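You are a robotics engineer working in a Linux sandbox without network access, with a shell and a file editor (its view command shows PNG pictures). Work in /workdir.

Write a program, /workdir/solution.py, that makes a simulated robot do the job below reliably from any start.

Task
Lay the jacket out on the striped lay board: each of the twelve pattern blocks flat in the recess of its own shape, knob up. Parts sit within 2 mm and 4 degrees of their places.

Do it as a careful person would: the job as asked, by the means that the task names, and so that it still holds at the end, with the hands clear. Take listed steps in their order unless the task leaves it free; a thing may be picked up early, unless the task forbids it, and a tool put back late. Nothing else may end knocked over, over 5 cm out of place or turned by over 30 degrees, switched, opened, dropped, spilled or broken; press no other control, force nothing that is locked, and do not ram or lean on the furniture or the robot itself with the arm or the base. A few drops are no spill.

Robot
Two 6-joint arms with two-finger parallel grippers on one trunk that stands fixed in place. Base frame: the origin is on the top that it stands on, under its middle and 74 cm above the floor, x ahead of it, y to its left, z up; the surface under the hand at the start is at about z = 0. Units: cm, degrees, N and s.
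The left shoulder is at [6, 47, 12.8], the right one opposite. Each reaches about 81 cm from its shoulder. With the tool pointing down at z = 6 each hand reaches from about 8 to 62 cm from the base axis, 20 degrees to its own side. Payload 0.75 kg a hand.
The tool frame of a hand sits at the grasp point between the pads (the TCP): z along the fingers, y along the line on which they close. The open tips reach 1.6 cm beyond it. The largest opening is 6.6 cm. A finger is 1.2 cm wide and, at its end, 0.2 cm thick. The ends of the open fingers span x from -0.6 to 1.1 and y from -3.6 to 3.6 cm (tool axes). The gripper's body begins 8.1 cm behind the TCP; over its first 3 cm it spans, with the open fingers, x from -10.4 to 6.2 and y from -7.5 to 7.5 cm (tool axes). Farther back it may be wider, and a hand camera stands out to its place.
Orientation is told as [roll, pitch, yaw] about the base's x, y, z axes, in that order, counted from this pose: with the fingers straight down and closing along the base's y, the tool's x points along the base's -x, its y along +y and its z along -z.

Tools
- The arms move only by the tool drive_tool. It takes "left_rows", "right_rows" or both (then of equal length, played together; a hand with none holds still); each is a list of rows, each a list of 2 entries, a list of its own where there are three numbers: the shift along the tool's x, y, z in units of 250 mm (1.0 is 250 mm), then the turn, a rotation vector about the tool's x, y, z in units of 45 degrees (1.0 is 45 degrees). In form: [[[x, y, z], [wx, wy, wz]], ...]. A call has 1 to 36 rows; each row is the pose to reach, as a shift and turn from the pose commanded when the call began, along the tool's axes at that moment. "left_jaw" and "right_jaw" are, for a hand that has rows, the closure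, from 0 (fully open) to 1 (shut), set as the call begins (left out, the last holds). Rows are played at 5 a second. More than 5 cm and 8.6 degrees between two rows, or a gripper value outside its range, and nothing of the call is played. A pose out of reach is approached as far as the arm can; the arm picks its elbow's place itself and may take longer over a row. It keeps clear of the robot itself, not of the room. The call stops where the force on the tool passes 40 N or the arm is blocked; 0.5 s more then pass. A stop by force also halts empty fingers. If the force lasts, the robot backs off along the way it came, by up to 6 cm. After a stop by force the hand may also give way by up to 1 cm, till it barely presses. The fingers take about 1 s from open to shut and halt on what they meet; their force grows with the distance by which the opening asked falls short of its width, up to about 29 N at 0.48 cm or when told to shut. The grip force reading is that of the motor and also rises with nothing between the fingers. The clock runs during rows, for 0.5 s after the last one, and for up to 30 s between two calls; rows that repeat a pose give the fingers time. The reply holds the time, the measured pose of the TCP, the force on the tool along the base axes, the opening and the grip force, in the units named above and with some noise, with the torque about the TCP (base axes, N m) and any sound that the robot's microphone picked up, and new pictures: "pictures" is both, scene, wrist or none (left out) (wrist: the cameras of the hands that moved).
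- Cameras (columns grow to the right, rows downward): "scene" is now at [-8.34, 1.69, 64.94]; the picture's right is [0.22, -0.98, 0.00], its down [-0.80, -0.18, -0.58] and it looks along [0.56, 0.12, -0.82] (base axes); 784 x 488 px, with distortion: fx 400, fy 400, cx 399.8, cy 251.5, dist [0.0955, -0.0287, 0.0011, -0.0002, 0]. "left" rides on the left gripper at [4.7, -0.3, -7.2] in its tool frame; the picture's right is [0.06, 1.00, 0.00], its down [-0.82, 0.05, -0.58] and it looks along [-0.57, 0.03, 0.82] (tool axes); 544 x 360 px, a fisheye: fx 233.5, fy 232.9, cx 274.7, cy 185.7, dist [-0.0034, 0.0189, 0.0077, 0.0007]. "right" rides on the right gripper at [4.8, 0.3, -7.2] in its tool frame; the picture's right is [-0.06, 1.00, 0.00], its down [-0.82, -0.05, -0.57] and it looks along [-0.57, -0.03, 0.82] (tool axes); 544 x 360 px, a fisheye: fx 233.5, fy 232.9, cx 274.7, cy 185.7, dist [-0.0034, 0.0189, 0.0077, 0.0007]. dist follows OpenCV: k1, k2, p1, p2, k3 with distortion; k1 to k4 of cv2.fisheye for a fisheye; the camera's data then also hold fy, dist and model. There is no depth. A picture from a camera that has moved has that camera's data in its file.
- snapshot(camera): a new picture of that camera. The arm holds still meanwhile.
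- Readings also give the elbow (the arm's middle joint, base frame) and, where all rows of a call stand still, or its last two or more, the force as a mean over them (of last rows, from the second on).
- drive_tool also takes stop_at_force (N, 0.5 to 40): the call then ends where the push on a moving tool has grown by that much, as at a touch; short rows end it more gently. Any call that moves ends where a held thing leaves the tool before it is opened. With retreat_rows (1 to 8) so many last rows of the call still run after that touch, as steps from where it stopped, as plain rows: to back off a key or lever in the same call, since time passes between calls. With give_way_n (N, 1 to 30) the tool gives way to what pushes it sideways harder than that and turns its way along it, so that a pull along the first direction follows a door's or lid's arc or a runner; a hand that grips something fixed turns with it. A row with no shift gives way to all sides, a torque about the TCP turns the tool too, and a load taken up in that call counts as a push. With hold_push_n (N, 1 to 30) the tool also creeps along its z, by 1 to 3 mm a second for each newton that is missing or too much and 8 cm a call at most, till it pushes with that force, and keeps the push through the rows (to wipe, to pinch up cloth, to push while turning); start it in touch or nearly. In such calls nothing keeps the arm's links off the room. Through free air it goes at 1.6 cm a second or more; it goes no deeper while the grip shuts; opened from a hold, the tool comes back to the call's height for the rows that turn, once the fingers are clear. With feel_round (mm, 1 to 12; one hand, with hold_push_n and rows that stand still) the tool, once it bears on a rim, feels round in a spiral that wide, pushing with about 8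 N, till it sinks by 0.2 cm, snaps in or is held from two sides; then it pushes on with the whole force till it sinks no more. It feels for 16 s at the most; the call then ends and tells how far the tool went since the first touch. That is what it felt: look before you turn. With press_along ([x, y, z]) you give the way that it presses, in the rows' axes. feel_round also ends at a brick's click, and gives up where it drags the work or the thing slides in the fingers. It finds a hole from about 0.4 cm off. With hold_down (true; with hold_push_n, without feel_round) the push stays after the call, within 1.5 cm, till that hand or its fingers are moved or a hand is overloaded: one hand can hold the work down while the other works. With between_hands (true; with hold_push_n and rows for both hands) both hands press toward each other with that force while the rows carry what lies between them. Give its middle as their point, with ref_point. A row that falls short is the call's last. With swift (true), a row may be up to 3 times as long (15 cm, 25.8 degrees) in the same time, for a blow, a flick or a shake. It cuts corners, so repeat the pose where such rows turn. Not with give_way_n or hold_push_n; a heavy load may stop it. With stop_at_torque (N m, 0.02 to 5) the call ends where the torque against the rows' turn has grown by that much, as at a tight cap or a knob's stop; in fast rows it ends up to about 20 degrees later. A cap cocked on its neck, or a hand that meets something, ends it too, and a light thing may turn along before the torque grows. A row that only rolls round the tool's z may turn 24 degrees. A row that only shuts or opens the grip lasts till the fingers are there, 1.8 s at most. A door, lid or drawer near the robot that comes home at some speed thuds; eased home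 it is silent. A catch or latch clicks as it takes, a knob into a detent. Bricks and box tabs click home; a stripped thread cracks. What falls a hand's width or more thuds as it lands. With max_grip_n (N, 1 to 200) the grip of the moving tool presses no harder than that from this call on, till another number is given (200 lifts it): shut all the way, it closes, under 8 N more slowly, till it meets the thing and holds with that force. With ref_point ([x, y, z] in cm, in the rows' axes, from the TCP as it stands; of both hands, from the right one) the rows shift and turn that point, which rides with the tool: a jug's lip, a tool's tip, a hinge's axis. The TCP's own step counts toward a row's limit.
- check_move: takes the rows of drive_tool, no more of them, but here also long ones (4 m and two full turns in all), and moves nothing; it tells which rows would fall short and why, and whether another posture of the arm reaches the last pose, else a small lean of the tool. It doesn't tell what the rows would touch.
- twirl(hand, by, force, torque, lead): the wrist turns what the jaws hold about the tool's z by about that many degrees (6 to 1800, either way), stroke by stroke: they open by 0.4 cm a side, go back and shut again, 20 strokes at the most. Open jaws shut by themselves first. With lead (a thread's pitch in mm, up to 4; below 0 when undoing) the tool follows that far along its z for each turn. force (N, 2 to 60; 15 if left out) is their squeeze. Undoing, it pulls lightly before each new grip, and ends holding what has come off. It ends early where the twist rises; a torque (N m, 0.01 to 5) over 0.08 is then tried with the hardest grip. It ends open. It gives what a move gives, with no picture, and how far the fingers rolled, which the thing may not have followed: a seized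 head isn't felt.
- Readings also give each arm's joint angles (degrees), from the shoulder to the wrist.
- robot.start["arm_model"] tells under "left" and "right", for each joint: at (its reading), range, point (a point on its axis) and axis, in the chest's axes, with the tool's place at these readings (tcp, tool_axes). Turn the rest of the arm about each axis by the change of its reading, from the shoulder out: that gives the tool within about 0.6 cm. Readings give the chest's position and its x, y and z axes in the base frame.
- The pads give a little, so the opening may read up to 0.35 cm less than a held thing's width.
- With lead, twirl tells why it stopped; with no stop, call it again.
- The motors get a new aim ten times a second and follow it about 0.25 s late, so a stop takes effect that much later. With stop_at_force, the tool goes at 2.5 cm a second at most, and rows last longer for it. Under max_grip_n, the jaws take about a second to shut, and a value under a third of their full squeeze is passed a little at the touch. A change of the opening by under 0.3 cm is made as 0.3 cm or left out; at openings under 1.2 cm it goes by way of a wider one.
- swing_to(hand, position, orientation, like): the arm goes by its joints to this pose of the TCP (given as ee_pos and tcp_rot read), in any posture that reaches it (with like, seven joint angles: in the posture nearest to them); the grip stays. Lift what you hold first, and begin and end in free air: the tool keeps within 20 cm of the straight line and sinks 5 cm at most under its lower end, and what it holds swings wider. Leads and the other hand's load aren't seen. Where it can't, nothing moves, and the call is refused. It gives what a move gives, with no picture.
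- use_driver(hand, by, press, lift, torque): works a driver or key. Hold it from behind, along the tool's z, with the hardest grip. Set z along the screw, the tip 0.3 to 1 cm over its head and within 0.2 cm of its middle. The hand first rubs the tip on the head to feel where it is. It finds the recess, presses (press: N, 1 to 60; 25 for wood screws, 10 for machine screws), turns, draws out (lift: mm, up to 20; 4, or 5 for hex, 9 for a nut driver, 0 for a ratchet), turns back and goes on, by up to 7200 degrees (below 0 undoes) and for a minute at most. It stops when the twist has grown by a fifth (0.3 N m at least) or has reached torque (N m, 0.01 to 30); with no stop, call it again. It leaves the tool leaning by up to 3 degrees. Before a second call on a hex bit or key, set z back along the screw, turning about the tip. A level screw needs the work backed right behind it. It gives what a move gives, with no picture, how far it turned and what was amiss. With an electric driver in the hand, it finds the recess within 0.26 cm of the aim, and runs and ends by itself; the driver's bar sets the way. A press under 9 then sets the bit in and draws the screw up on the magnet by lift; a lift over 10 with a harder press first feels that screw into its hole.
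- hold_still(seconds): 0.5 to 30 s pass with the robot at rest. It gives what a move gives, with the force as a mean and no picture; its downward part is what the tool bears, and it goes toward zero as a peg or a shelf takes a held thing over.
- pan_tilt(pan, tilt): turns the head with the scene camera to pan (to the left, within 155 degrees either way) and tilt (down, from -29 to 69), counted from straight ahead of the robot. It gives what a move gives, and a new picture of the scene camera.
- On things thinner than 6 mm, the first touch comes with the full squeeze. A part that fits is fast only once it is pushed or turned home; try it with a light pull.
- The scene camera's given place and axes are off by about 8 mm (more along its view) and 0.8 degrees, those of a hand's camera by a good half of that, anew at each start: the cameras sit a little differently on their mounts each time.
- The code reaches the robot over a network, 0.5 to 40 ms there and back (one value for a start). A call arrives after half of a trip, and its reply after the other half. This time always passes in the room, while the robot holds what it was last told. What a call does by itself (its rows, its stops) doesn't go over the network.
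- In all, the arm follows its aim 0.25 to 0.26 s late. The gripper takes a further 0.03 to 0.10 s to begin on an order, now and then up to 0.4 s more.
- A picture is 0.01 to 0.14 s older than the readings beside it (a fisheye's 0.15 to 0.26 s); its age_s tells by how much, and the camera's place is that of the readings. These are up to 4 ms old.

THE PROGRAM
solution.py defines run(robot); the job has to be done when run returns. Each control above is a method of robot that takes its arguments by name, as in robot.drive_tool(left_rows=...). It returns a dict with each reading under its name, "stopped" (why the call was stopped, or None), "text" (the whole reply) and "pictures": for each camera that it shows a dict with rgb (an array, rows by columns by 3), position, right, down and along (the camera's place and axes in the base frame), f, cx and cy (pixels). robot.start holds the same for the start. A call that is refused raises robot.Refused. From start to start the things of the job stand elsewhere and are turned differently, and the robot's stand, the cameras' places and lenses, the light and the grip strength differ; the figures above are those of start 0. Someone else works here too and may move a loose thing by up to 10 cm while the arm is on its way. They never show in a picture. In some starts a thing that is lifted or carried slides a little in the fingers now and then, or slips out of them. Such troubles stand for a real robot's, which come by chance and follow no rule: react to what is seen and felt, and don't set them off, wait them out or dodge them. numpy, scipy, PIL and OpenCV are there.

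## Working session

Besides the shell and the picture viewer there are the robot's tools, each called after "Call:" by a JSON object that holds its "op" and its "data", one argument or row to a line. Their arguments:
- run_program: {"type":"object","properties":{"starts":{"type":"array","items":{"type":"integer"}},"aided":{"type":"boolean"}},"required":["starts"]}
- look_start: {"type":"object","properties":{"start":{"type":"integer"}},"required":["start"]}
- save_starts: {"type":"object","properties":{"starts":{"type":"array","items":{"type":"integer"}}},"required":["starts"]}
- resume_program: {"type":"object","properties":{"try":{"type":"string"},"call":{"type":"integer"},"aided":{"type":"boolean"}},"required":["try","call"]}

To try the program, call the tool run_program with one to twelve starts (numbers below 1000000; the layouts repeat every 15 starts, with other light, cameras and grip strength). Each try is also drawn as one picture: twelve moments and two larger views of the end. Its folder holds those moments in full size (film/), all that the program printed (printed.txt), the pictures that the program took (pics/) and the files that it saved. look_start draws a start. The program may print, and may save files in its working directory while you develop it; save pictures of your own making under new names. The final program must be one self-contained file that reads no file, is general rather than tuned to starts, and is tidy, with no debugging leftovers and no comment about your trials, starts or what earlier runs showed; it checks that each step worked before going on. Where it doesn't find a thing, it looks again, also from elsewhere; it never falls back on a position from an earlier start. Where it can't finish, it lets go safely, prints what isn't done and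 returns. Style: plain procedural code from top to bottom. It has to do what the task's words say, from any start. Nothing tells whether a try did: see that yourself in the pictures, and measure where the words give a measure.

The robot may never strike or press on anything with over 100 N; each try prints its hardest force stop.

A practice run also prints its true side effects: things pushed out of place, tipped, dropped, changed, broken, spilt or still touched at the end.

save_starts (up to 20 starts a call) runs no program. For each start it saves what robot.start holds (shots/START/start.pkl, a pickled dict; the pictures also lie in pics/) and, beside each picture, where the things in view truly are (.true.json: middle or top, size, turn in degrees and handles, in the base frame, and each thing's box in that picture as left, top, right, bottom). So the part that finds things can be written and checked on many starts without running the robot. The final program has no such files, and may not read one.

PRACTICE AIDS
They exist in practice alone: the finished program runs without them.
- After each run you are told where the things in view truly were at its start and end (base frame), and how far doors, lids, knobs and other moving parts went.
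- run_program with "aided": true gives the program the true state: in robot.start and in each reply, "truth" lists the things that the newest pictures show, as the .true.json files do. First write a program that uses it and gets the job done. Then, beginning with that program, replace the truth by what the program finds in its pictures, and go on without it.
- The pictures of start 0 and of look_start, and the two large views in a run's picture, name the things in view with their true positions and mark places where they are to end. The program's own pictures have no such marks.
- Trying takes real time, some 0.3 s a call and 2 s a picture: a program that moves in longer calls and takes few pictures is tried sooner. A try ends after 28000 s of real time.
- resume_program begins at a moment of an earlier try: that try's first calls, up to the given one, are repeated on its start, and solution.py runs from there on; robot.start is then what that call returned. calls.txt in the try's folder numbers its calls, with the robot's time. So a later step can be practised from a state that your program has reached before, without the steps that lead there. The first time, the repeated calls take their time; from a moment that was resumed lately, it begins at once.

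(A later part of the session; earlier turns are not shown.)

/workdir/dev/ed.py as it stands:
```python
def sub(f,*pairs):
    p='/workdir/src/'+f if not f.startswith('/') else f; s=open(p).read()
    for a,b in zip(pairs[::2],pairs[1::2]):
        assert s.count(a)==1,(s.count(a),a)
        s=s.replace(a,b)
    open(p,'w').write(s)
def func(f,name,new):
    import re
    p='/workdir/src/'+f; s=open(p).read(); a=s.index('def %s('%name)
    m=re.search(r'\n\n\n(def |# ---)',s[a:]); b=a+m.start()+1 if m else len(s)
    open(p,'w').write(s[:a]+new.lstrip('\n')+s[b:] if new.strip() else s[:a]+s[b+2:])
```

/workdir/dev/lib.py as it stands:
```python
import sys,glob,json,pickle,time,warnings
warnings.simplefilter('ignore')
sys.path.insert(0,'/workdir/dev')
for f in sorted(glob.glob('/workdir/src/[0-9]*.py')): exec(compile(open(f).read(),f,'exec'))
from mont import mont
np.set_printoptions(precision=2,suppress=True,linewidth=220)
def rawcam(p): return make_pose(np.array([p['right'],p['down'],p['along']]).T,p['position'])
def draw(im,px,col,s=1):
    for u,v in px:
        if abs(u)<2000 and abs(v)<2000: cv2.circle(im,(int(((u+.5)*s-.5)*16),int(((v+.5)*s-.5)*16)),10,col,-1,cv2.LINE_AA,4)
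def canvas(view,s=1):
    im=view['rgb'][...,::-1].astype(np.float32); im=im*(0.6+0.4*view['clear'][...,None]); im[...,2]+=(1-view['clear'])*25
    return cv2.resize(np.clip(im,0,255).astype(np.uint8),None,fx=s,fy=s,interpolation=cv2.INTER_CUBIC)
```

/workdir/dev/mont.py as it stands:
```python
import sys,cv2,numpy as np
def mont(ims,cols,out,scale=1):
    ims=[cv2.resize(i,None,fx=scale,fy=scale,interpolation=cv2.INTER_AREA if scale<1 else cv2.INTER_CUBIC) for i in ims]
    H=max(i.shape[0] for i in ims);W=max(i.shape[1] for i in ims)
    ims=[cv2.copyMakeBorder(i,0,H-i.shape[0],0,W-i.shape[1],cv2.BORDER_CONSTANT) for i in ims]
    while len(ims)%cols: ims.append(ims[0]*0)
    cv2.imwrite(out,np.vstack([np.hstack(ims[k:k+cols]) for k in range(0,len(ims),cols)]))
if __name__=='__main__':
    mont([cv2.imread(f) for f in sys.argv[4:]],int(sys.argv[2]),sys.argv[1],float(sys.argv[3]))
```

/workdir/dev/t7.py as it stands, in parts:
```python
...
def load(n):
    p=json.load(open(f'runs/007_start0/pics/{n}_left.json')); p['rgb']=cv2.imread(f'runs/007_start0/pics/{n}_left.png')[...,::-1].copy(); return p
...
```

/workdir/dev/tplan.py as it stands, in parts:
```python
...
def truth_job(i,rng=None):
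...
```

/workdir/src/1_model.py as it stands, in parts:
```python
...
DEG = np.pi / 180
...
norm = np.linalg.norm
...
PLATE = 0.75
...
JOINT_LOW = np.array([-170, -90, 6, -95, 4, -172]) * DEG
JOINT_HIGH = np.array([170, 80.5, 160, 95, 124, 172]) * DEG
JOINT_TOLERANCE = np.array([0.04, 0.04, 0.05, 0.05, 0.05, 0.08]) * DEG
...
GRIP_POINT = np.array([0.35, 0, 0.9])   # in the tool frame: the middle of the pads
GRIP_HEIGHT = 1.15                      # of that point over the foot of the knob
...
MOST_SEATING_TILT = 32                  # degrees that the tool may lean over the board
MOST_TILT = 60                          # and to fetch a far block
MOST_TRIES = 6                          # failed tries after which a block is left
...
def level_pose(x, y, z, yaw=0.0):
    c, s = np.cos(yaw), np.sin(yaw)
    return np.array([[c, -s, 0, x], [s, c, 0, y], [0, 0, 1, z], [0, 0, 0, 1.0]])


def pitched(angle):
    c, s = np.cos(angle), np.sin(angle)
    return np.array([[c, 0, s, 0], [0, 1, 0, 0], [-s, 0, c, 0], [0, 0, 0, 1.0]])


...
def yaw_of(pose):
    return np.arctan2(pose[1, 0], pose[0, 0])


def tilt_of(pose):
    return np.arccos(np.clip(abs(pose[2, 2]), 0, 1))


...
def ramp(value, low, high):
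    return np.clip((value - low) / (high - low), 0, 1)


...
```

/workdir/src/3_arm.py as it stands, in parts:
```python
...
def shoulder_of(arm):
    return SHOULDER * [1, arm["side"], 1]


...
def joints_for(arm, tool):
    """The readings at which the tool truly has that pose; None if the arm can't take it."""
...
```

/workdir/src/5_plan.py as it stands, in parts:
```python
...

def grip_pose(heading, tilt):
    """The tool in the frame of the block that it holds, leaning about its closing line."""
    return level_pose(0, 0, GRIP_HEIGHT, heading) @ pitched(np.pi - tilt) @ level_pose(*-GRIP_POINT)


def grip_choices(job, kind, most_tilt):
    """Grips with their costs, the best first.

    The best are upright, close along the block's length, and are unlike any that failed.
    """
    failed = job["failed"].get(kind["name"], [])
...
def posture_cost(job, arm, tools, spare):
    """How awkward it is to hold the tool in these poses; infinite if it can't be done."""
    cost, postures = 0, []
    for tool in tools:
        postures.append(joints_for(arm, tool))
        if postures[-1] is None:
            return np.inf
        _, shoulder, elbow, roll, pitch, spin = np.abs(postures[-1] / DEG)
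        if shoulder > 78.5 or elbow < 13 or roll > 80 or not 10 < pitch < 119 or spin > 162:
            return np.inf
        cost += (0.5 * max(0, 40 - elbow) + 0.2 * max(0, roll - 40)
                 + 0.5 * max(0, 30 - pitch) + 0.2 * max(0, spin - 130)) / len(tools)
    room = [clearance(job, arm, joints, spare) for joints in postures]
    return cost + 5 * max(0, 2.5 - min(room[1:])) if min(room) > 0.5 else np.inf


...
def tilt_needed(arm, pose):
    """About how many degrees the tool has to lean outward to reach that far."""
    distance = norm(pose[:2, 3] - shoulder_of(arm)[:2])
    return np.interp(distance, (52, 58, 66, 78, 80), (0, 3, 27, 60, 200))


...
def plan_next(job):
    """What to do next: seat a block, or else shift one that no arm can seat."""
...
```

```bash
cd /workdir && cat dev/build.py dev/dbg.py dev/ed.py dev/tplan.py dev/sum.py; ls dev runs
```

```text
import sys,glob,re
src=''.join(open(f).read() for f in sorted(glob.glob('/workdir/src/[0-9]*.py')))
if sys.argv[1]=='final':
    src=''.join(l for l in src.splitlines(True) if not l.rstrip().endswith('# DBG'))
else:
    src+=open('/workdir/dev/dbg.py').read()+'STOP_TRIES, STOP_SEATED = %s, %s\n'%(sys.argv[2] if len(sys.argv)>2 else 99,sys.argv[3] if len(sys.argv)>3 else 99)
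compile(src,'solution.py','exec'); open('/workdir/solution.py','w').write(src); print(len(src.splitlines()),'lines')


# ---------------------------------------------------------------- debugging aids
import pickle, time
np.set_printoptions(precision=2, suppress=True, linewidth=220)
DBG = {"n": 0, "clock": 0, "draw": False, "log": []}
def dbg(*a): print("[%d %.0fs]" % (DBG["n"], DBG["clock"]), *a, flush=True)
def show(T): return "(%.2f %.2f %.2f yaw %.1f tilt %.1f)" % (*T[:3, 3], yaw_of(T) / DEG, tilt_of(T) / DEG)
def show6(T):
    m = to_motion(T); return "<%.1f %.1f %.1f mm %.2f %.2f %.2f>" % (*(10 * m[:3]), *(m[3:] / DEG))
def force(arm): return "F", arm["reply"].get(arm["name"] + "_mean force", arm["reply"][arm["name"] + "_ft_force"])
def overlay(view, kind, pose): pass
def overlay_board(view, pose, seats): pass
def DBG_STOP(job): return sum(map(len, job["failed"].values())) >= STOP_TRIES or sum(s["block"] is not None for s in job["seats"]) >= STOP_SEATED
class Recorder:
    def __init__(self, robot):
        self.robot, self.start, self.Refused = robot, robot.start, robot.Refused
        self.keep("start", {}, robot.start)
    def keep(self, name, kw, reply):
        slim = {k: v for k, v in reply.items() if k in ("stopped", "clock") or k.split("_", 1)[-1] in ("joint angles", "ee_pos", "tcp_rot", "grip_width", "grasp_force", "ft_force")}; slim["text"] = ""; kw = sorted(kw)
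        slim["pictures"] = {k: {a: b for a, b in p.items() if a != "rgb"} for k, p in reply.get("pictures", {}).items()}
        DBG["log"].append((name, kw, slim))
    def __getattr__(self, name):
        def call(**kw):
            reply = getattr(self.robot, name)(**kw)
            DBG["n"] += 1; DBG["clock"] = reply.get("clock", DBG["clock"]); self.keep(name, kw, reply)
            if reply["stopped"] or "short" in reply["text"]: dbg("!!", reply["stopped"], [l for l in reply["text"].split("\n") if "short" in l])
            for l in reply["text"].split("\n"):
                if "sound" in l or "heard" in l: dbg("!!", l)
            return reply
        return call
plain_run = run
def run(robot):
    try: plain_run(robot)
    finally:
        if not getattr(robot, "replay", False):
            import lzma, base64, json
            print("LOG", base64.b64encode(lzma.compress(json.dumps(DBG["log"], default=lambda a: np.asarray(a).tolist()).encode())).decode())
            print(" " * 2500)
def sub(f,*pairs):
    p='/workdir/src/'+f if not f.startswith('/') else f; s=open(p).read()
    for a,b in zip(pairs[::2],pairs[1::2]):
        assert s.count(a)==1,(s.count(a),a)
        s=s.replace(a,b)
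    open(p,'w').write(s)
def func(f,name,new):
    import re
    p='/workdir/src/'+f; s=open(p).read(); a=s.index('def %s('%name)
    m=re.search(r'\n\n\n(def |# ---)',s[a:]); b=a+m.start()+1 if m else len(s)
    open(p,'w').write(s[:a]+new.lstrip('\n')+s[b:] if new.strip() else s[:a]+s[b+2:])
exec(open('/workdir/dev/lib.py').read())
class Rb: pass
KN={1:0,4:1,2:2,3:3,5:4,10:5,6:6,9:7,7:8,8:9,11:10,12:11}
FL={2,5,9,4,11,12}
def truth_job(i,rng=None):
    s=pickle.load(open(f'/workdir/shots/{i}/start.pkl','rb')); rb=Rb(); rb.start=s
    tr=json.load(open(f'/workdir/shots/{i}/pics/000_scene.true.json')); tr=tr if isinstance(tr,list) else tr['things']
    job={'robot':rb,'seats':build_seats(),'arms':[make_arm(rb,n) for n in SIDES],'failed':{},'working':None,'loose':[]}
    job['board']=level_pose(*tr[0]['centre'][:2],BOARD_TOP,tr[0]['yaw']*DEG)
    for k in range(1,13):
        kind=job['seats'][KN[k]]['kind']; o=kind['outline']; c=(o.max(0)+o.min(0))/2
        job['loose'].append({'kind':kind,'pose':level_pose(*tr[k]['centre'][:2],PLATE,(tr[k]['yaw']+180*(k in FL))*DEG)@level_pose(-c[0],-c[1],0)})
    corners = at_height(BOARD_HALF * [(-1, -1), (1, -1), (1, 1), (-1, 1)], 0)
    job['table']=cv2.convexHull(np.float32([b['pose'][:3,3] for b in job['loose']]+list(placed(job['board'],corners))+[shoulder_of(a) for a in job['arms']])[:,:2].copy())
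    return job
if __name__=='__main__':
  for i in map(int,sys.argv[1:]):
    job=truth_job(i); out=[]; t0=time.time(); tm=0
    for a in job['arms']: a['errors'][:6]=np.random.default_rng(i).normal(0,1.2,6)*DEG
    for n in range(25):
        if not job['loose']: break
        t1=time.time(); p=plan_next(job); tm=max(tm,time.time()-t1)
        if not p: out.append('STUCK %s'%[(b['kind']['name'],b['pose'][:2,3]) for b in job['loose']]); break
        b=p['block']; job['working']=p['arm']; nm=b['kind']['name']
        out.append('%s%s:%s t%d h%d%s'%(nm[0],nm.split()[1][:2],p['arm']['name'][0],round(tilt_of(p['grip'])/DEG),round(np.arctan2(-p['grip'][0,1],p['grip'][1,1])/DEG),'' if p.get('seat') else ' SHIFT %s->%s'%(b['pose'][:2,3],p['goal'][:2,3])))
        if p.get('seat'): p['seat']['block']=p['seat_pose']; job['loose']=[x for x in job['loose'] if x is not b]
        else: b['pose']=p['goal']
    print(i,'%.0fs max %.0f'%(time.time()-t0,tm),' | '.join(out),flush=True)
import sys,glob,re
for d in sorted(glob.glob('/workdir/runs/%s*'%sys.argv[1]),key=lambda d:int(d.split('start')[-1])):
    L=[l.rstrip() for l in open(d+'/printed.txt') if not l.startswith('LOG ') and l.strip()]
    n=lambda s:sum(s in l for l in L)
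    print('==',d.split('/')[-1],'plans',n('PLAN'),'bearing',n('bearing'),'stirred',n('stirred'),'hoverF',n('hover miss False'),'|',L[-1][:150])
    for k,l in enumerate(L[:-1]):
        if not l.startswith('[') or '!!' in l: print('    ',L[k-1].split(']')[0][:12] if not l.startswith('[') else '',l[:200])
dev:
base.py
bm.pkl
bmodel.py
build.py
cal.py
dbg.py
ed.py
fkfit.py
fm.pkl
fmodel.py
fric.py
km.pkl
kmodel.py
knob.py
lib.py
mont.py
pm.pkl
pmodel.py
polys0.pkl
replay.py
sum.py
t1.py
t2.py
t20.py
t21.py
t22.py
t23.py
t3.py
t4.py
t5.py
t6.py
t7.py
tplan.py
vis.py

runs:
002_start13
003_start0
004_start0
005_start13
005_start4
005_start7
006_start0
007_start0
008_start0
009_start1
009_start2
009_start3
009_start4
012_start10
012_start11
012_start12
012_start13
012_start14
012_start15
012_start4
012_start5
012_start6
012_start7
012_start8
012_start9
```

```bash
cd /workdir && python3 dev/sum.py 012; grep -n "PLAN\|look\|found\|Taking\|Stopp\|Not in" runs/012_start4/printed.txt | tail -50; ls runs/012_start4 runs/012_start4/film
```

```text
== 012_start4 plans 18 bearing 11 stirred 1 hoverF 0 | Not in their recesses: tan pocket.
== 012_start5 plans 13 bearing 14 stirred 7 hoverF 0 | All twelve blocks lie flat in their recesses.
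== 012_start6 plans 15 bearing 13 stirred 8 hoverF 0 | All twelve blocks lie flat in their recesses.
== 012_start7 plans 15 bearing 13 stirred 8 hoverF 0 | All twelve blocks lie flat in their recesses.
== 012_start8 plans 14 bearing 12 stirred 3 hoverF 2 | All twelve blocks lie flat in their recesses.
== 012_start9 plans 16 bearing 13 stirred 4 hoverF 0 | All twelve blocks lie flat in their recesses.
     [124 278s Taking stock, as the green backpart doesn't lie flat in its recess.
     [337 690s Taking stock, as the tan forepart doesn't lie flat in its recess.
== 012_start10 plans 21 bearing 17 stirred 9 hoverF 0 | Not in their recesses: tan forepart.
     [434 833s The tan forepart is out of its recess.
     [462 882s Taking stock, as the tan forepart doesn't lie flat in its recess.
     [493 945s The tan forepart is out of its recess.
     [523 1007s The tan forepart is out of its recess.
     [553 1070s The tan forepart is out of its recess.
== 012_start11 plans 16 bearing 13 stirred 5 hoverF 0 | All twelve blocks lie flat in their recesses.
== 012_start12 plans 15 bearing 12 stirred 3 hoverF 0 | All twelve blocks lie flat in their recesses.
     [155 330s Taking stock, as the green sleeve isn't where it was seen.
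== 012_start13 plans 15 bearing 12 stirred 5 hoverF 0 | All twelve blocks lie flat in their recesses.
== 012_start14 plans 17 bearing 15 stirred 7 hoverF 0 | All twelve blocks lie flat in their recesses.
      [376 703s] !! stopped in row 8 (left hand): the held thing left the tool; the commanded pose is now the measured one []
     [376 703s Taking stock, as the left arm stopped short: stopped in row 8 (left hand): the held thing left the tool; the commanded pose is now the measured one.
     [417 795s Taking stock, as the tan backpart doesn't lie flat in its recess.
== 012_start15 plans 14 bearing 13 stirred 3 hoverF 0 | All twelve blocks lie flat in their recesses.
22:[28 81s] found tan undersleeve 0.90 (50.99 37.39 0.76 yaw -10.9 tilt 0.0)
23:[28 81s] found tan forepart 0.89 (24.94 -40.58 0.80 yaw -104.4 tilt 0.0)
24:[28 81s] found tan sleeve 0.88 (34.07 30.86 0.76 yaw 96.8 tilt 0.0)
25:[28 81s] found tan belt 0.88 (59.45 -20.53 0.76 yaw -161.9 tilt 0.0)
26:[28 81s] found tan backpart 0.85 (51.55 -34.46 0.78 yaw 97.5 tilt 0.0)
27:[28 81s] found tan collar 0.84 (58.47 -5.03 0.75 yaw 134.0 tilt 0.0)
28:[28 81s] found green undersleeve 0.83 (65.59 -34.46 0.76 yaw -179.4 tilt 0.0)
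29:[28 81s] found tan pocket 0.73 (67.20 17.66 0.75 yaw -41.2 tilt 0.0)
30:[28 81s] found tan pocket 0.63 (72.89 -9.05 0.76 yaw 99.6 tilt 0.0)
31:[28 81s] PLAN green sleeve right tilt 0 heading 90 seat (42.48 -41.09 0.75 yaw -90.7 tilt 0.0) -> (19.80 -1.22 2.40 yaw 90.1 tilt 0.0)
34:[30 93s]   look green sleeve (42.07 -40.98 0.91 yaw -90.9 tilt 0.3) moved <-1.0 -4.2 1.6 mm -0.28 0.06 -0.15>
48:[56 135s] PLAN tan backpart right tilt 0 heading -90 seat (51.55 -34.46 0.78 yaw 97.5 tilt 0.0) -> (26.98 -16.52 2.40 yaw 90.1 tilt 0.0)
51:[59 145s]   look tan backpart (51.26 -34.43 0.90 yaw 97.3 tilt 0.2) moved <0.8 2.8 1.3 mm 0.17 0.17 -0.18>
65:[83 182s] PLAN tan forepart right tilt 0 heading 80 seat (24.94 -40.58 0.80 yaw -104.4 tilt 0.0) -> (39.38 -17.23 2.40 yaw 90.1 tilt 0.0)
68:[85 187s]   look tan forepart (24.51 -40.39 0.72 yaw -104.6 tilt 0.7) moved <-0.7 -4.7 -0.8 mm 0.58 0.34 -0.13>
82:[108 227s] PLAN tan undersleeve left tilt 0 heading 90 seat (50.99 37.39 0.76 yaw -10.9 tilt 0.0) -> (24.52 -2.07 2.40 yaw 90.1 tilt 0.0)
85:[112 242s]   look tan undersleeve (51.09 37.45 0.95 yaw -10.4 tilt 0.1) moved <0.8 0.8 1.9 mm -0.04 0.09 0.52>
99:[133 282s] PLAN tan sleeve left tilt 12 heading -110 seat (34.07 30.86 0.76 yaw 96.8 tilt 0.0) -> (40.13 -1.57 2.40 yaw 90.1 tilt 0.0)
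102:[136 292s]   look tan sleeve (33.97 30.91 0.87 yaw 97.2 tilt 0.3) moved <0.6 0.9 1.1 mm -0.28 0.08 0.33>
119:[159 334s] PLAN tan belt right tilt 12 heading -140 seat (59.45 -20.53 0.76 yaw -161.9 tilt 0.0) -> (28.16 -3.20 2.40 yaw 90.1 tilt 0.0)
122:[162 348s]   look tan belt (59.44 -20.53 0.77 yaw -162.5 tilt 0.1) moved <0.1 -0.1 0.2 mm -0.07 -0.09 -0.57>
136:[188 389s] PLAN green undersleeve right tilt 16 heading -130 seat (65.59 -34.46 0.76 yaw -179.4 tilt 0.0) -> (35.29 -2.32 2.40 yaw 90.1 tilt 0.0)
139:[190 396s]   look green undersleeve (65.53 -34.42 0.80 yaw -179.9 tilt 0.3) moved <0.6 -0.4 0.4 mm 0.26 -0.05 -0.50>
153:[213 432s] PLAN tan collar right tilt 32 heading -90 seat (58.47 -5.03 0.75 yaw 134.0 tilt 0.0) -> (31.37 -2.79 2.40 yaw 90.1 tilt 0.0)
156:[215 439s]   look tan collar (62.79 -0.01 0.61 yaw 115.2 tilt 0.3) moved <6.0 -66.0 -1.4 mm -0.25 0.24 -18.80>
157:[215 439s] PLAN green forepart left tilt 24 heading -130 seat (19.23 27.56 0.79 yaw -25.4 tilt 0.0) -> (20.64 -15.50 2.40 yaw 90.1 tilt 0.0)
160:[219 454s]   look green forepart (19.15 27.45 0.88 yaw -25.1 tilt 0.1) moved <-0.3 -1.3 0.9 mm -0.06 -0.09 0.30>
174:[243 494s] PLAN green backpart left tilt 32 heading -150 seat (45.77 23.44 0.76 yaw 93.8 tilt 0.0) -> (33.16 -16.22 2.40 yaw 90.1 tilt 0.0)
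177:[245 500s]   look green backpart (45.80 23.37 0.83 yaw 93.8 tilt 0.4) moved <-0.7 -0.3 0.8 mm 0.09 0.36 0.01>
191:[270 538s] PLAN tan pocket left tilt 32 heading 30 shift (67.20 17.66 0.75 yaw -41.2 tilt 0.0) -> (53.00 24.00 0.75 yaw -41.7 tilt 0.0)
194:[272 544s]   look tan pocket (67.60 17.64 0.85 yaw -31.7 tilt 0.0) moved <3.1 2.5 1.0 mm -0.03 -0.02 9.56>
198:[288 572s] PLAN tan pocket left tilt 0 heading 90 seat (53.10 24.07 0.75 yaw -41.5 tilt 0.0) -> (26.23 8.32 2.40 yaw 90.1 tilt 0.0)
201:[290 576s]   look tan pocket (53.16 23.87 0.94 yaw -41.6 tilt 0.0) moved <1.8 -1.2 1.9 mm -0.02 -0.01 -0.12>
215:[313 618s] PLAN tan collar right tilt 48 heading -70 shift (62.79 -0.01 0.61 yaw 115.2 tilt 0.3) -> (50.00 -18.00 0.75 yaw 154.0 tilt 0.0)
218:[317 634s]   look tan collar (62.86 0.06 0.56 yaw 115.4 tilt 0.4) moved <0.4 -0.9 -0.6 mm -0.06 0.00 0.15>
222:[330 658s] PLAN tan collar right tilt 0 heading -90 seat (50.04 -17.87 0.75 yaw 154.1 tilt 0.0) -> (31.37 -2.79 2.40 yaw 90.1 tilt 0.0)
225:[332 663s]   look tan collar (50.17 -17.81 0.83 yaw 152.5 tilt 0.1) moved <-0.9 -1.1 0.8 mm 0.10 -0.03 -1.58>
240:[353 696s] PLAN tan pocket right tilt 60 heading -70 shift (72.89 -9.05 0.76 yaw 99.6 tilt 0.0) -> (26.00 27.00 0.75 yaw 144.9 tilt 0.0)
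245:[356 703s]   look tan pocket (73.10 -8.99 0.54 yaw 20.1 tilt 0.2) moved <0.3 -2.1 -2.2 mm -0.02 0.20 -79.47>
247:[358 711s] found tan pocket 0.64 (72.90 -9.06 0.76 yaw 99.1 tilt 0.0)
259:[358 711s] PLAN tan pocket right tilt 60 heading -70 shift (72.90 -9.06 0.76 yaw 99.1 tilt 0.0) -> (26.00 27.00 0.75 yaw 144.4 tilt 0.0)
262:[360 718s]   look tan pocket (73.13 -8.95 0.53 yaw 20.5 tilt 0.5) moved <0.8 -2.4 -2.4 mm -0.09 0.52 -78.63>
264:[362 726s] found tan pocket 0.64 (72.93 -9.07 0.76 yaw 99.1 tilt 0.0)
276:[362 726s] PLAN tan pocket right tilt 60 heading -70 shift (72.93 -9.07 0.76 yaw 99.1 tilt 0.0) -> (26.00 27.00 0.75 yaw 144.5 tilt 0.0)
279:[364 733s]   look tan pocket (73.11 -8.98 0.53 yaw 20.3 tilt 0.5) moved <0.5 -1.9 -2.3 mm -0.20 0.46 -78.89>
281:[367 742s] found tan pocket 0.64 (72.65 -9.06 0.77 yaw -77.1 tilt 0.0)
293:[367 742s] PLAN tan pocket right tilt 60 heading 100 shift (72.65 -9.06 0.77 yaw -77.1 tilt 0.0) -> (26.00 27.00 0.75 yaw -31.9 tilt 0.0)
296:[369 750s]   look tan pocket (73.20 -8.99 0.54 yaw 20.1 tilt 0.3) moved <0.6 5.5 -2.3 mm -0.35 -0.06 97.28>
298:[371 758s] found tan pocket 0.63 (72.94 -9.09 0.76 yaw -79.6 tilt 0.0)
310:Not in their recesses: tan pocket.
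runs/012_start4:
calls.txt
film
film.png
pics
printed.txt
solution.py

runs/012_start4/film:
00_0s.png
01_42s.png
02_72s.png
03_112s.png
04_162s.png
05_204s.png
06_291s.png
07_368s.png
08_511s.png
09_711s.png
10_741s.png
11_758s.png
```

```bash
cd /workdir && cat dev/lib.py; python3 dev/tplan.py 0 1 2 3 4 5 6 7 8 9 10 11 12 13 14
```

```text
import sys,glob,json,pickle,time,warnings
warnings.simplefilter('ignore')
sys.path.insert(0,'/workdir/dev')
for f in sorted(glob.glob('/workdir/src/[0-9]*.py')): exec(compile(open(f).read(),f,'exec'))
from mont import mont
np.set_printoptions(precision=2,suppress=True,linewidth=220)
def rawcam(p): return make_pose(np.array([p['right'],p['down'],p['along']]).T,p['position'])
def draw(im,px,col,s=1):
    for u,v in px:
        if abs(u)<2000 and abs(v)<2000: cv2.circle(im,(int(((u+.5)*s-.5)*16),int(((v+.5)*s-.5)*16)),10,col,-1,cv2.LINE_AA,4)
def canvas(view,s=1):
    im=view['rgb'][...,::-1].astype(np.float32); im=im*(0.6+0.4*view['clear'][...,None]); im[...,2]+=(1-view['clear'])*25
    return cv2.resize(np.clip(im,0,255).astype(np.uint8),None,fx=s,fy=s,interpolation=cv2.INTER_CUBIC)
0 7s max 1 tsl:l t0 h90 | tco:l t0 h90 | gba:l t0 h-90 | gfo:l t0 h-90 | gun:r t0 h-90 | tpo:r t4 h100 | tfo:r t16 h140 | tbe:l t20 h130 | tun:l t24 h-30 | gsl:r t28 h50 | tba:r t24 h150 | tpo:l t48 h0 SHIFT [69.64 16.  ]->[ 44. -12.] | tpo:r t0 h90
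1 4s max 1 tbe:r t0 h-90 | gsl:r t0 h-90 | gun:r t0 h110 | tun:l t0 h90 | tpo:l t0 h-80 | tsl:l t0 h120 | gba:l t12 h80 | gfo:l t16 h90 | tba:r t8 h-100 | tpo:r t28 h-130 | tfo:r t32 h-120 | tco:r t48 h70 SHIFT [64.72 -1.33]->[ 47. -12.] | tco:r t0 h-90
2 3s max 0 tba:r t0 h90 | gun:r t0 h90 | tfo:r t0 h80 | gsl:r t4 h90 | gfo:l t0 h-90 | tun:l t0 h-90 | tpo:l t16 h-70 | tco:l t28 h-100 | tsl:l t32 h-70 | gba:l t24 h-150 | tpo:r t44 h-90 SHIFT [ 70.11 -13.06]->[ 53. -24.] | tpo:r t0 h-90 | tbe:r t60 h-80 SHIFT [67.5 -1.8]->[ 53. -24.] | tbe:r t0 h90
3 6s max 1 tsl:l t0 h-90 | tpo:l t0 h90 | gba:l t0 h-80 | tco:l t0 h100 | tun:l t16 h90 | tpo:l t8 h-90 | tfo:l t20 h100 | gfo:l t16 h40 | gsl:r t28 h130 | gun:r t32 h100 | tbe:r t36 h80 SHIFT [56.   0.7]->[14.  0.] | tbe:l t0 h-90 | tba:r t0 h-120 SHIFT [ 40.92 -23.88]->[11. -3.] | tba:l t0 h90
4 5s max 1 tba:r t0 h-90 | gsl:r t0 h90 | tfo:r t0 h80 | tun:l t0 h90 | tsl:l t8 h-110 | tbe:r t12 h40 | gun:r t16 h-130 | tco:r t32 h-90 | gfo:l t24 h-130 | gba:l t32 h-150 | tpo:l t28 h10 SHIFT [67.24 17.83]->[53. 24.] | tpo:l t0 h90 | tpo:r t60 h10 SHIFT [72.74 -8.82]->[53. 12.] | tpo:l t8 h-80
5 5s max 1 gba:l t0 h-90 | gfo:l t0 h-90 | gun:r t0 h90 | gsl:r t0 h90 | tba:r t0 h-90 | tfo:r t0 h70 | tco:r t0 h-100 | tpo:r t0 h100 | tbe:r t12 h-120 | tsl:l t20 h-20 | tun:l t32 h-10 | tpo:l t40 h-140 SHIFT [60.48  5.34]->[50. -9.] | tpo:r t8 h-80
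6 3s max 0 tfo:r t0 h90 | gun:r t0 h90 | tpo:r t0 h-90 | gfo:l t0 h-90 | tun:l t0 h-90 | gba:l t4 h-90 | gsl:r t8 h100 | tba:r t28 h100 | tpo:l t16 h-30 | tsl:l t28 h-80 | tco:r t32 h40 SHIFT [63.38 -9.03]->[ 50. -21.] | tco:r t0 h90 | tbe:l t44 h-80 SHIFT [61.5  0.2]->[50. 15.] | tbe:l t0 h-90
7 5s max 1 gba:l t0 h90 | gfo:l t0 h90 | gun:r t0 h90 | gsl:r t0 h90 | tpo:r t0 h-90 | tbe:r t0 h-90 | tba:r t0 h-90 | tco:r t12 h80 | tsl:l t0 h-90 | tfo:r t12 h110 | tun:l t40 h-110 SHIFT [61.87 10.53]->[ 47. -12.] | tun:r t0 h90 | tpo:l t0 h140 SHIFT [46.5   8.56]->[8. 9.] | tpo:r t8 h-90
8 8s max 1 tfo:r t0 h90 | gun:r t0 h90 | tba:r t0 h90 | gfo:l t0 h-90 | tun:l t0 h-90 | gba:l t0 h-110 | tco:l t8 h-80 | gsl:r t12 h80 | tpo:r t12 h-80 | tbe:r t28 h50 | tsl:l t28 h-70 | tpo:l t28 h100 SHIFT [57.16  5.53]->[53. 12.] | tpo:l t16 h0
9 7s max 1 tsl:l t0 h90 | tco:l t0 h90 | gba:l t0 h-110 | gfo:l t4 h90 | gsl:r t0 h-90 | tpo:l t0 h-100 | tun:l t0 h80 | gun:r t16 h-100 | tba:r t20 h-110 | tpo:r t24 h10 | tfo:l t32 h-80 | tbe:r t44 h140 SHIFT [64.1 -2.8]->[ 50. -12.] | tbe:r t0 h-100
10 6s max 1 tba:r t0 h-90 | tbe:r t0 h90 | tpo:r t0 h-90 | gsl:r t0 h120 | gun:r t8 h-90 | tsl:l t0 h110 | tun:l t12 h100 | tfo:r t8 h-90 | tco:r t16 h140 | gfo:r t32 h150 | gba:l t24 h-60 SHIFT [60.56 14.43]->[56. 18.] | gba:l t16 h-170 | tpo:l t32 h-20 SHIFT [61.84  6.53]->[47. 15.] | tpo:l t0 h-50
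11 8s max 1 tfo:r t0 h-90 | tbe:r t0 h90 | gun:r t0 h-90 | tba:r t0 h-90 | tpo:r t20 h90 | tpo:r t20 h-30 | gfo:l t16 h70 | gba:l t24 h120 | tsl:l t24 h30 | gsl:r t24 h-160 | tco:l t20 h-110 SHIFT [63.64 23.63]->[11.  3.] | tco:r t0 h70 | tun:r t48 h60 SHIFT [63.21 -5.54]->[ 47. -15.] | tun:r t0 h90
12 6s max 1 gba:l t0 h-90 | gfo:l t0 h90 | tsl:l t0 h-90 | tun:l t12 h60 | tpo:r t8 h-70 | gsl:r t12 h100 | gun:r t12 h60 | tfo:r t8 h120 | tbe:r t20 h-20 | tba:r t28 h130 | tpo:l t32 h20 | tco:l t40 h-90 SHIFT [62.13  3.51]->[50. 12.] | tco:l t0 h90
13 8s max 2 gun:l t0 h90 | tfo:l t0 h100 | tpo:l t0 h-90 | tpo:r t0 h90 | tbe:r t0 h90 | tco:r t0 h90 | tun:r t0 h-90 | tsl:r t16 h-130 | gfo:r t20 h-120 | tba:l t20 h140 | gsl:l t28 h100 | gba:r t0 h-90 SHIFT [ 10.5  -29.02]->[11. -9.] | gba:l t0 h90
14 6s max 1 gba:l t0 h-90 | tpo:l t0 h90 | tco:l t0 h90 | gfo:l t0 h90 | tun:l t0 h-90 | tsl:l t0 h-90 | tbe:l t0 h-60 | tfo:l t16 h-80 | gun:r t16 h130 | tpo:r t24 h90 | gsl:r t28 h140 | tba:r t0 h90 SHIFT [ 40.18 -29.32]->[20. -9.] | tba:l t4 h-80
```

```bash
cd /workdir && python3 - <<'E'
exec(open('dev/tplan.py').read().split("if __name__")[0])
s=pickle.load(open('shots/4/start.pkl','rb'))
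for j in s['arm_model']['right']['joints'] if 'joints' in s['arm_model']['right'] else s['arm_model']['right']: print(j)
D=[]
for i in range(15):
    job=truth_job(i)
    d=sorted((min(norm(b['pose'][:2,3]-shoulder_of(a)[:2]) for a in job['arms']),b['kind']['name'],b['pose'][:2,3]) for b in job['loose'])
    print(i,[(round(x[0],1),x[1],x[2]) for x in d[-2:]], 'maxx',max(b['pose'][0,3] for b in job['loose']).round(1),'maxr',max(norm(b['pose'][:2,3]) for b in job['loose']).round(1))
job=truth_job(4)
for b in job['loose']: print(b['kind']['name'],b['pose'][:3,3],yaw_of(b['pose'])/DEG)
E
ls runs/012_start4/pics | tail -20; sed -n 350,372p runs/012_start4/calls.txt | cut -c1-200
```

```text
at
range
point
axis
slides
tcp
tool_axes
0 [(np.float64(65.9), 'green sleeve', array([ 65.21, -18.11])), (np.float64(70.8), 'tan pocket', array([69.64, 16.  ]))] maxx 69.6 maxr 72.4
1 [(np.float64(66.3), 'tan pocket', array([ 67.26, -21.61])), (np.float64(74.4), 'tan collar', array([64.72, -1.33]))] maxx 67.3 maxr 70.7
2 [(np.float64(72.5), 'tan pocket', array([ 70.11, -13.06])), (np.float64(76.3), 'tan belt', array([67.5, -1.8]))] maxx 70.1 maxr 71.3
3 [(np.float64(61.7), 'green undersleeve', array([53.68, -7.88])), (np.float64(68.1), 'tan belt', array([56. ,  0.7]))] maxx 58.3 maxr 65.6
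4 [(np.float64(67.8), 'tan pocket', array([67.24, 17.83])), (np.float64(76.9), 'tan pocket', array([72.74, -8.82]))] maxx 72.7 maxr 73.8
5 [(np.float64(63.3), 'tan undersleeve', array([65.54, 25.64])), (np.float64(68.6), 'tan pocket', array([60.48,  5.34]))] maxx 65.5 maxr 79.4
6 [(np.float64(68.8), 'tan collar', array([63.38, -9.03])), (np.float64(72.6), 'tan belt', array([61.5,  0.2]))] maxx 70.4 maxr 76.6
7 [(np.float64(60.6), 'tan collar', array([ 57.63, -15.34])), (np.float64(66.7), 'tan undersleeve', array([61.87, 10.53]))] maxx 61.9 maxr 66.5
8 [(np.float64(65.9), 'tan pocket', array([57.16,  5.53])), (np.float64(66.7), 'tan belt', array([56.8, -3.7]))] maxx 63.4 maxr 68.8
9 [(np.float64(64.3), 'tan pocket', array([ 58.74, -10.21])), (np.float64(73.0), 'tan belt', array([64.1, -2.8]))] maxx 64.1 maxr 70.4
10 [(np.float64(63.5), 'green backpart', array([60.56, 14.43])), (np.float64(69.0), 'tan pocket', array([61.84,  6.53]))] maxx 62.8 maxr 71.3
11 [(np.float64(64.3), 'green sleeve', array([ 63.87, -18.96])), (np.float64(70.7), 'tan undersleeve', array([63.21, -5.54]))] maxx 63.9 maxr 70.0
12 [(np.float64(62.8), 'tan belt', array([ 64.4, -23.9])), (np.float64(71.0), 'tan collar', array([62.13,  3.51]))] maxx 64.6 maxr 74.9
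13 [(np.float64(37.4), 'tan collar', array([ 6.47, -9.61])), (np.float64(37.6), 'green forepart', array([ 39.86, -30.53]))] maxx 41.3 maxr 54.8
14 [(np.float64(56.6), 'tan belt', array([47.,  8.])), (np.float64(64.5), 'tan pocket', array([52.98, -2.84]))] maxx 53.2 maxr 76.9
tan forepart [ 24.51 -40.41   0.75] -105.0
green backpart [45.37 23.76  0.75] 94.0
tan backpart [ 51.2  -34.32   0.75] 97.0
green forepart [18.76 27.72  0.75] -24.999999999999986
tan sleeve [33.64 31.11  0.75] 97.0
green undersleeve [ 65.33 -34.34   0.75] -180.0
tan collar [58.15 -4.85  0.75] 134.0
tan belt [ 59.2  -20.4    0.75] 18.0
tan undersleeve [50.62 37.72  0.75] -10.999999999999991
green sleeve [ 42.08 -41.     0.75] -91.0
tan pocket [72.74 -8.82  0.75] 20.0
tan pocket [67.24 17.83  0.75] -32.00000000000001
398_right.json
398_right.png
401_right.json
401_right.png
403_scene.json
403_scene.png
405_right.json
405_right.png
407_scene.json
407_scene.png
409_right.json
409_right.png
411_scene.json
411_scene.png
412_scene.json
412_scene.png
414_right.json
414_right.png
416_scene.json
416_scene.png
350 691.2 s drive_tool
351 693.3 s drive_tool
352 694.8 s drive_tool
353 695.6 s drive_tool
354 698.1 s drive_tool
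355 702.6 s drive_tool
356 703.3 s drive_tool
357 709.8 s drive_tool
358 710.8 s pan_tilt
359 717.6 s drive_tool
360 718.3 s drive_tool
361 724.8 s drive_tool
362 725.8 s pan_tilt
363 732.5 s drive_tool
364 733.2 s drive_tool
365 739.7 s drive_tool
366 740.7 s pan_tilt
367 742.1 s pan_tilt
368 749.2 s drive_tool
369 749.9 s drive_tool
370 756.8 s drive_tool
371 757.9 s pan_tilt
```

```bash
cd /workdir && python3 - <<'E'
import pickle,numpy as np
s=pickle.load(open('shots/4/start.pkl','rb'))
print(s['arm_model']['right']['range']); print(s['arm_model']['right']['at'])
E
grep -n "calibration cost" runs/012_start*/printed.txt | awk -F: '{a[$1]=$0} END{for(k in a) print a[k]}' | cut -c1-260; ls runs/012_start4/pics | tail -30 | tr '\n' ' '
```

```text
[[-175.0, 175.0], [-104.0, 70.0], [0.0, 0.0], [2.0, 178.0], [-175.0, 175.0], [-105.0, 126.0], [-175.0, 175.0]]
[51.06, 11.91, 0.0, 71.31, -0.09, 97.92, 50.68]
runs/012_start8/printed.txt:18:[26 73s] calibration cost 12.0 (27.83 -4.01 2.30 yaw -0.8 tilt 0.0) [ 0.39 -0.19 -0.19 -2.77 -1.12 -0.26  0.1   0.13  0.08] [-1.21 -0.76  0.38  1.32  1.73  1.55  0.31 -0.09  0.4 ]
runs/012_start4/printed.txt:18:[26 72s] calibration cost 24.1 (29.84 -6.39 2.30 yaw 90.1 tilt 0.0) [ 0.66 -0.33 -0.42 -2.37 -1.08  1.21  0.05  0.46  0.15] [-1.54 -1.41  0.42  4.   -0.88  1.18  0.6   0.48  0.19]
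runs/012_start6/printed.txt:18:[26 73s] calibration cost 11.3 (27.44 -4.57 2.30 yaw 9.9 tilt 0.0) [-1.07  0.42 -0.59  2.23 -1.47 -4.23 -0.17  0.05 -0.01] [-0.5   0.41 -0.3   0.32  0.27 -1.32 -0.2  -0.    0.07]
runs/012_start12/printed.txt:18:[26 72s] calibration cost 11.6 (34.29 1.21 2.30 yaw -78.9 tilt 0.0) [ 0.5  -0.21  0.06 -1.42 -0.67 -0.44  0.11  0.02  0.1 ] [ 0.84 -0.1   0.11 -2.21 -1.39 -1.92  0.05 -0.01 -0.11]
runs/012_start14/printed.txt:18:[26 69s] calibration cost 8.1 (27.25 16.22 2.30 yaw -86.9 tilt 0.0) [ 0.41 -0.24 -0.06 -0.4  -0.06 -0.49 -0.23  0.33  0.34] [ 1.09  0.21 -0.25 -1.84 -1.56 -0.48  0.03  0.27 -0.07]
runs/012_start10/printed.txt:18:[26 73s] calibration cost 8.0 (26.85 -6.86 2.30 yaw 172.8 tilt 0.0) [ 0.98 -0.42 -0.05 -2.54 -0.2  -0.72  0.01  0.25 -0.05] [ 0.63 -0.3   0.28 -1.14 -1.18 -2.46  0.09 -0.    0.4 ]
runs/012_start9/printed.txt:18:[26 72s] calibration cost 27.8 (28.43 6.94 2.30 yaw -168.1 tilt 0.0) [-0.53  1.08 -0.76 -0.21 -0.02 -6.51 -0.26 -0.43  0.21] [ 0.47  0.74 -0.26 -3.94  1.47  3.25 -0.31  0.95  0.11]
runs/012_start5/printed.txt:20:[30 79s] calibration cost 18.6 (31.85 -7.89 2.30 yaw -84.7 tilt 0.0) [-2.01  1.16 -0.15  6.25  0.47 -0.08 -0.19 -0.57 -0.06] [ 0.62  1.76 -1.5  -1.18  2.32  4.43 -0.57 -0.46 -0.05]
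runs/012_start11/printed.txt:18:[26 72s] calibration cost 49.7 (30.19 -11.95 2.30 yaw -92.6 tilt 0.0) [ 0.97 -0.31  0.18 -1.44  0.32  2.81  0.04  0.11  0.14] [-3.23 -3.44  1.75 10.27 -2.29 -1.93  1.43  0.12  0.27]
runs/012_start7/printed.txt:18:[26 73s] calibration cost 25.1 (26.27 -4.78 2.30 yaw -89.9 tilt 0.0) [-0.69 -0.29 -0.33  2.18  2.11  4.1  -0.08  0.48  0.14] [-0.11 -0.7   0.34  1.44  1.92  2.5   0.3  -0.88  0.42]
runs/012_start13/printed.txt:18:[26 71s] calibration cost 14.8 (39.66 1.09 2.30 yaw -157.3 tilt 0.0) [-0.46  0.49 -0.66  0.11 -1.1   1.83 -0.11 -0.1   0.04] [ 1.83  0.79 -0.41 -5.6  -0.28 -0.21 -0.32  0.13  0.12]
runs/012_start15/printed.txt:18:[26 72s] calibration cost 11.1 (26.98 2.29 2.30 yaw -93.1 tilt 0.0) [-0.31  0.25  0.16  1.94  1.25 -0.13  0.2  -0.52  0.33] [-0.77 -0.38 -0.03  2.7   0.08  0.79  0.15 -0.07 -0.01]
362_right.json 362_right.png 376_right.json 376_right.png 378_right.json 378_right.png 384_right.json 384_right.png 387_right.json 387_right.png 398_right.json 398_right.png 401_right.json 401_right.png 403_scene.json 403_scene.png 405_right.json 405_right.png 407_scene.json 407_scene.png 409_right.json 409_right.png 411_scene.json 411_scene.png 412_scene.json 412_scene.png 414_right.json 414_right.png 416_scene.json 416_scene.png 
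```

View /workdir/runs/012_start4/film/09_711s.png

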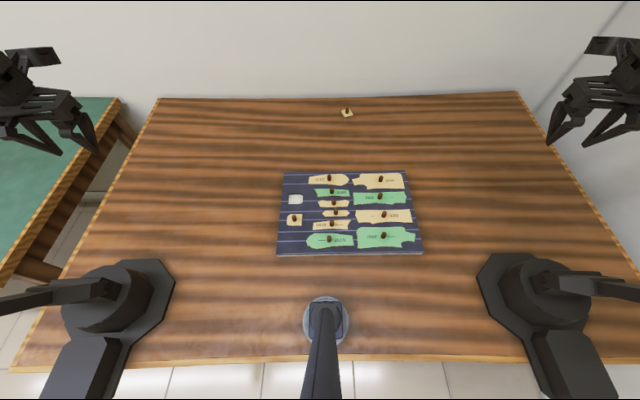

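```bash
cd /workdir && cat > dev/t30.py <<'E'
exec(open('/workdir/dev/tplan.py').read().split("if __name__")[0])
import re
ERR=[]
for f in sorted(glob.glob('/workdir/runs/012*/printed.txt')):
    l=[x for x in open(f) if 'calibration cost' in x][-1]
    ERR+=[np.array(list(map(float,m.split())))*DEG for m in re.findall(r'\[([^\]s]*)\]',l)]
rng=np.random.default_rng(0)
job=truth_job(4)
for s in job['seats'][:11]: s['block']=s['poses'][0]
b=job['loose'][-1]; job['loose']=[b]
for d in map(float,sys.argv[1:]):
    out=[];t0=time.time()
    for e in ERR:
        for a in job['arms']: a['errors']=e
        ang=rng.uniform(24,42)*DEG
        b['pose']=level_pose(6+d*np.cos(ang),-47+d*np.sin(ang),PLATE+rng.uniform(-0.3,0.2),rng.uniform(0,6.28))
        p=plan_next(job)
        if p:
            j=joints_for(p['arm'],b['pose']@p['grip'])/DEG
            out.append('%d/%.0f'%(round(tilt_of(p['grip'])/DEG),j[1]))
        else: out.append('--')
    print(d,'%.0fs'%(time.time()-t0),' '.join(out),flush=True)
E
python3 dev/t30.py 76 77 77.5 78
```

```text
76.0 7s 56/77 60/76 56/77 44/73 48/76 60/74 56/77 60/77 60/77 40/70 60/78 56/76 56/78 60/77 60/76 44/74 60/74 56/78 56/78 52/78 56/78 60/78 60/75 60/78
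77.0 5s 60/78 60/78 44/75 -- 60/78 44/73 44/74 48/76 60/78 52/76 56/77 60/78 60/78 60/78 60/77 60/78 60/78 60/78 48/73 60/78 52/77 60/78 44/71 60/77
77.5 2s -- 52/77 -- -- 44/71 -- -- -- 48/74 40/70 48/74 44/72 48/76 -- -- -- -- -- 40/73 -- -- -- -- --
78.0 2s 48/76 60/78 -- -- -- -- -- 56/76 -- -- -- 52/76 40/71 -- -- -- -- -- -- -- 52/77 44/72 44/74 --
```

```bash
cd /workdir && cp -r src src_bak_012 && sed -i 's/rng.uniform(24,42)/rng.uniform(22,35)/' dev/t30.py && python3 - <<'E'
exec(open('dev/ed.py').read())
func('5_plan.py','grip_pose','''
def grip_pose(heading, tilt):
    """The tool in the frame of the block that it holds, leaning about its closing line.

    A tool that leans far takes the knob higher up and nearer to its tips.
    """
    far = ramp(tilt, 52 * DEG, 64 * DEG)
    return (level_pose(0, 0, GRIP_HEIGHT + 0.35 * far, heading) @ pitched(np.pi - tilt)
            @ level_pose(*-GRIP_POINT) @ level_pose(0, 0, -0.3 * far))
''')
sub('5_plan.py','''        if shoulder > 78.5 or elbow < 13 or roll > 80 or not 10 < pitch < 119 or spin > 162:
            return np.inf
        cost += (0.5 * max(0, 40 - elbow) + 0.2 * max(0, roll - 40)
''','''        if elbow < 13 or roll > 80 or not 7 < pitch < 119 or spin > 162:
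            return np.inf
        cost += (6 * max(0, shoulder - 77) + 0.5 * max(0, 40 - elbow) + 0.2 * max(0, roll - 40)
''',
"return cost + 5 * max(0, 2.5 - min(room[1:])) if min(room) > 0.5 else np.inf",
"return cost + 5 * max(0, 2.5 - min(room[1:])) if min(room) > 0.5 else np.inf",
"np.interp(distance, (52, 58, 66, 78, 80), (0, 3, 27, 60, 200))","np.interp(distance, (52, 58, 66, 78, 80), (0, 3, 27, 64, 200))")
sub('1_model.py','MOST_TILT = 60 ','MOST_TILT = 64 ','170, 80.5, 160','170, 80.9, 160')
E
python3 dev/t30.py 76 77 77.5 78 78.5
```

```text
76.0 6s 56/79 56/79 56/79 64/74 60/73 60/73 56/79 60/73 60/74 60/73 64/72 60/73 64/72 60/74 60/72 60/72 60/73 56/79 56/79 56/80 56/79 60/73 56/79 60/73
77.0 6s 60/77 60/77 64/76 64/76 60/77 60/77 64/74 60/76 64/76 60/76 60/76 64/75 60/77 64/75 60/76 60/75 60/76 64/75 60/77 60/77 60/77 64/76 64/74 60/76
77.5 5s 64/78 64/77 64/77 64/78 60/79 64/77 60/78 64/77 60/79 60/79 64/77 64/77 64/78 64/78 64/76 64/77 60/79 60/79 64/78 64/77 64/77 64/77 64/77 60/79
78.0 5s 64/79 64/79 -- 64/80 64/79 64/79 64/79 64/78 64/79 64/79 64/78 64/79 64/80 64/79 64/78 64/78 64/79 64/79 64/80 64/80 64/80 64/80 64/79 64/79
78.5 3s -- -- -- -- 64/81 -- 64/80 -- -- 64/81 64/80 -- -- -- 64/80 64/81 64/81 -- -- -- -- -- 64/81 64/81
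```

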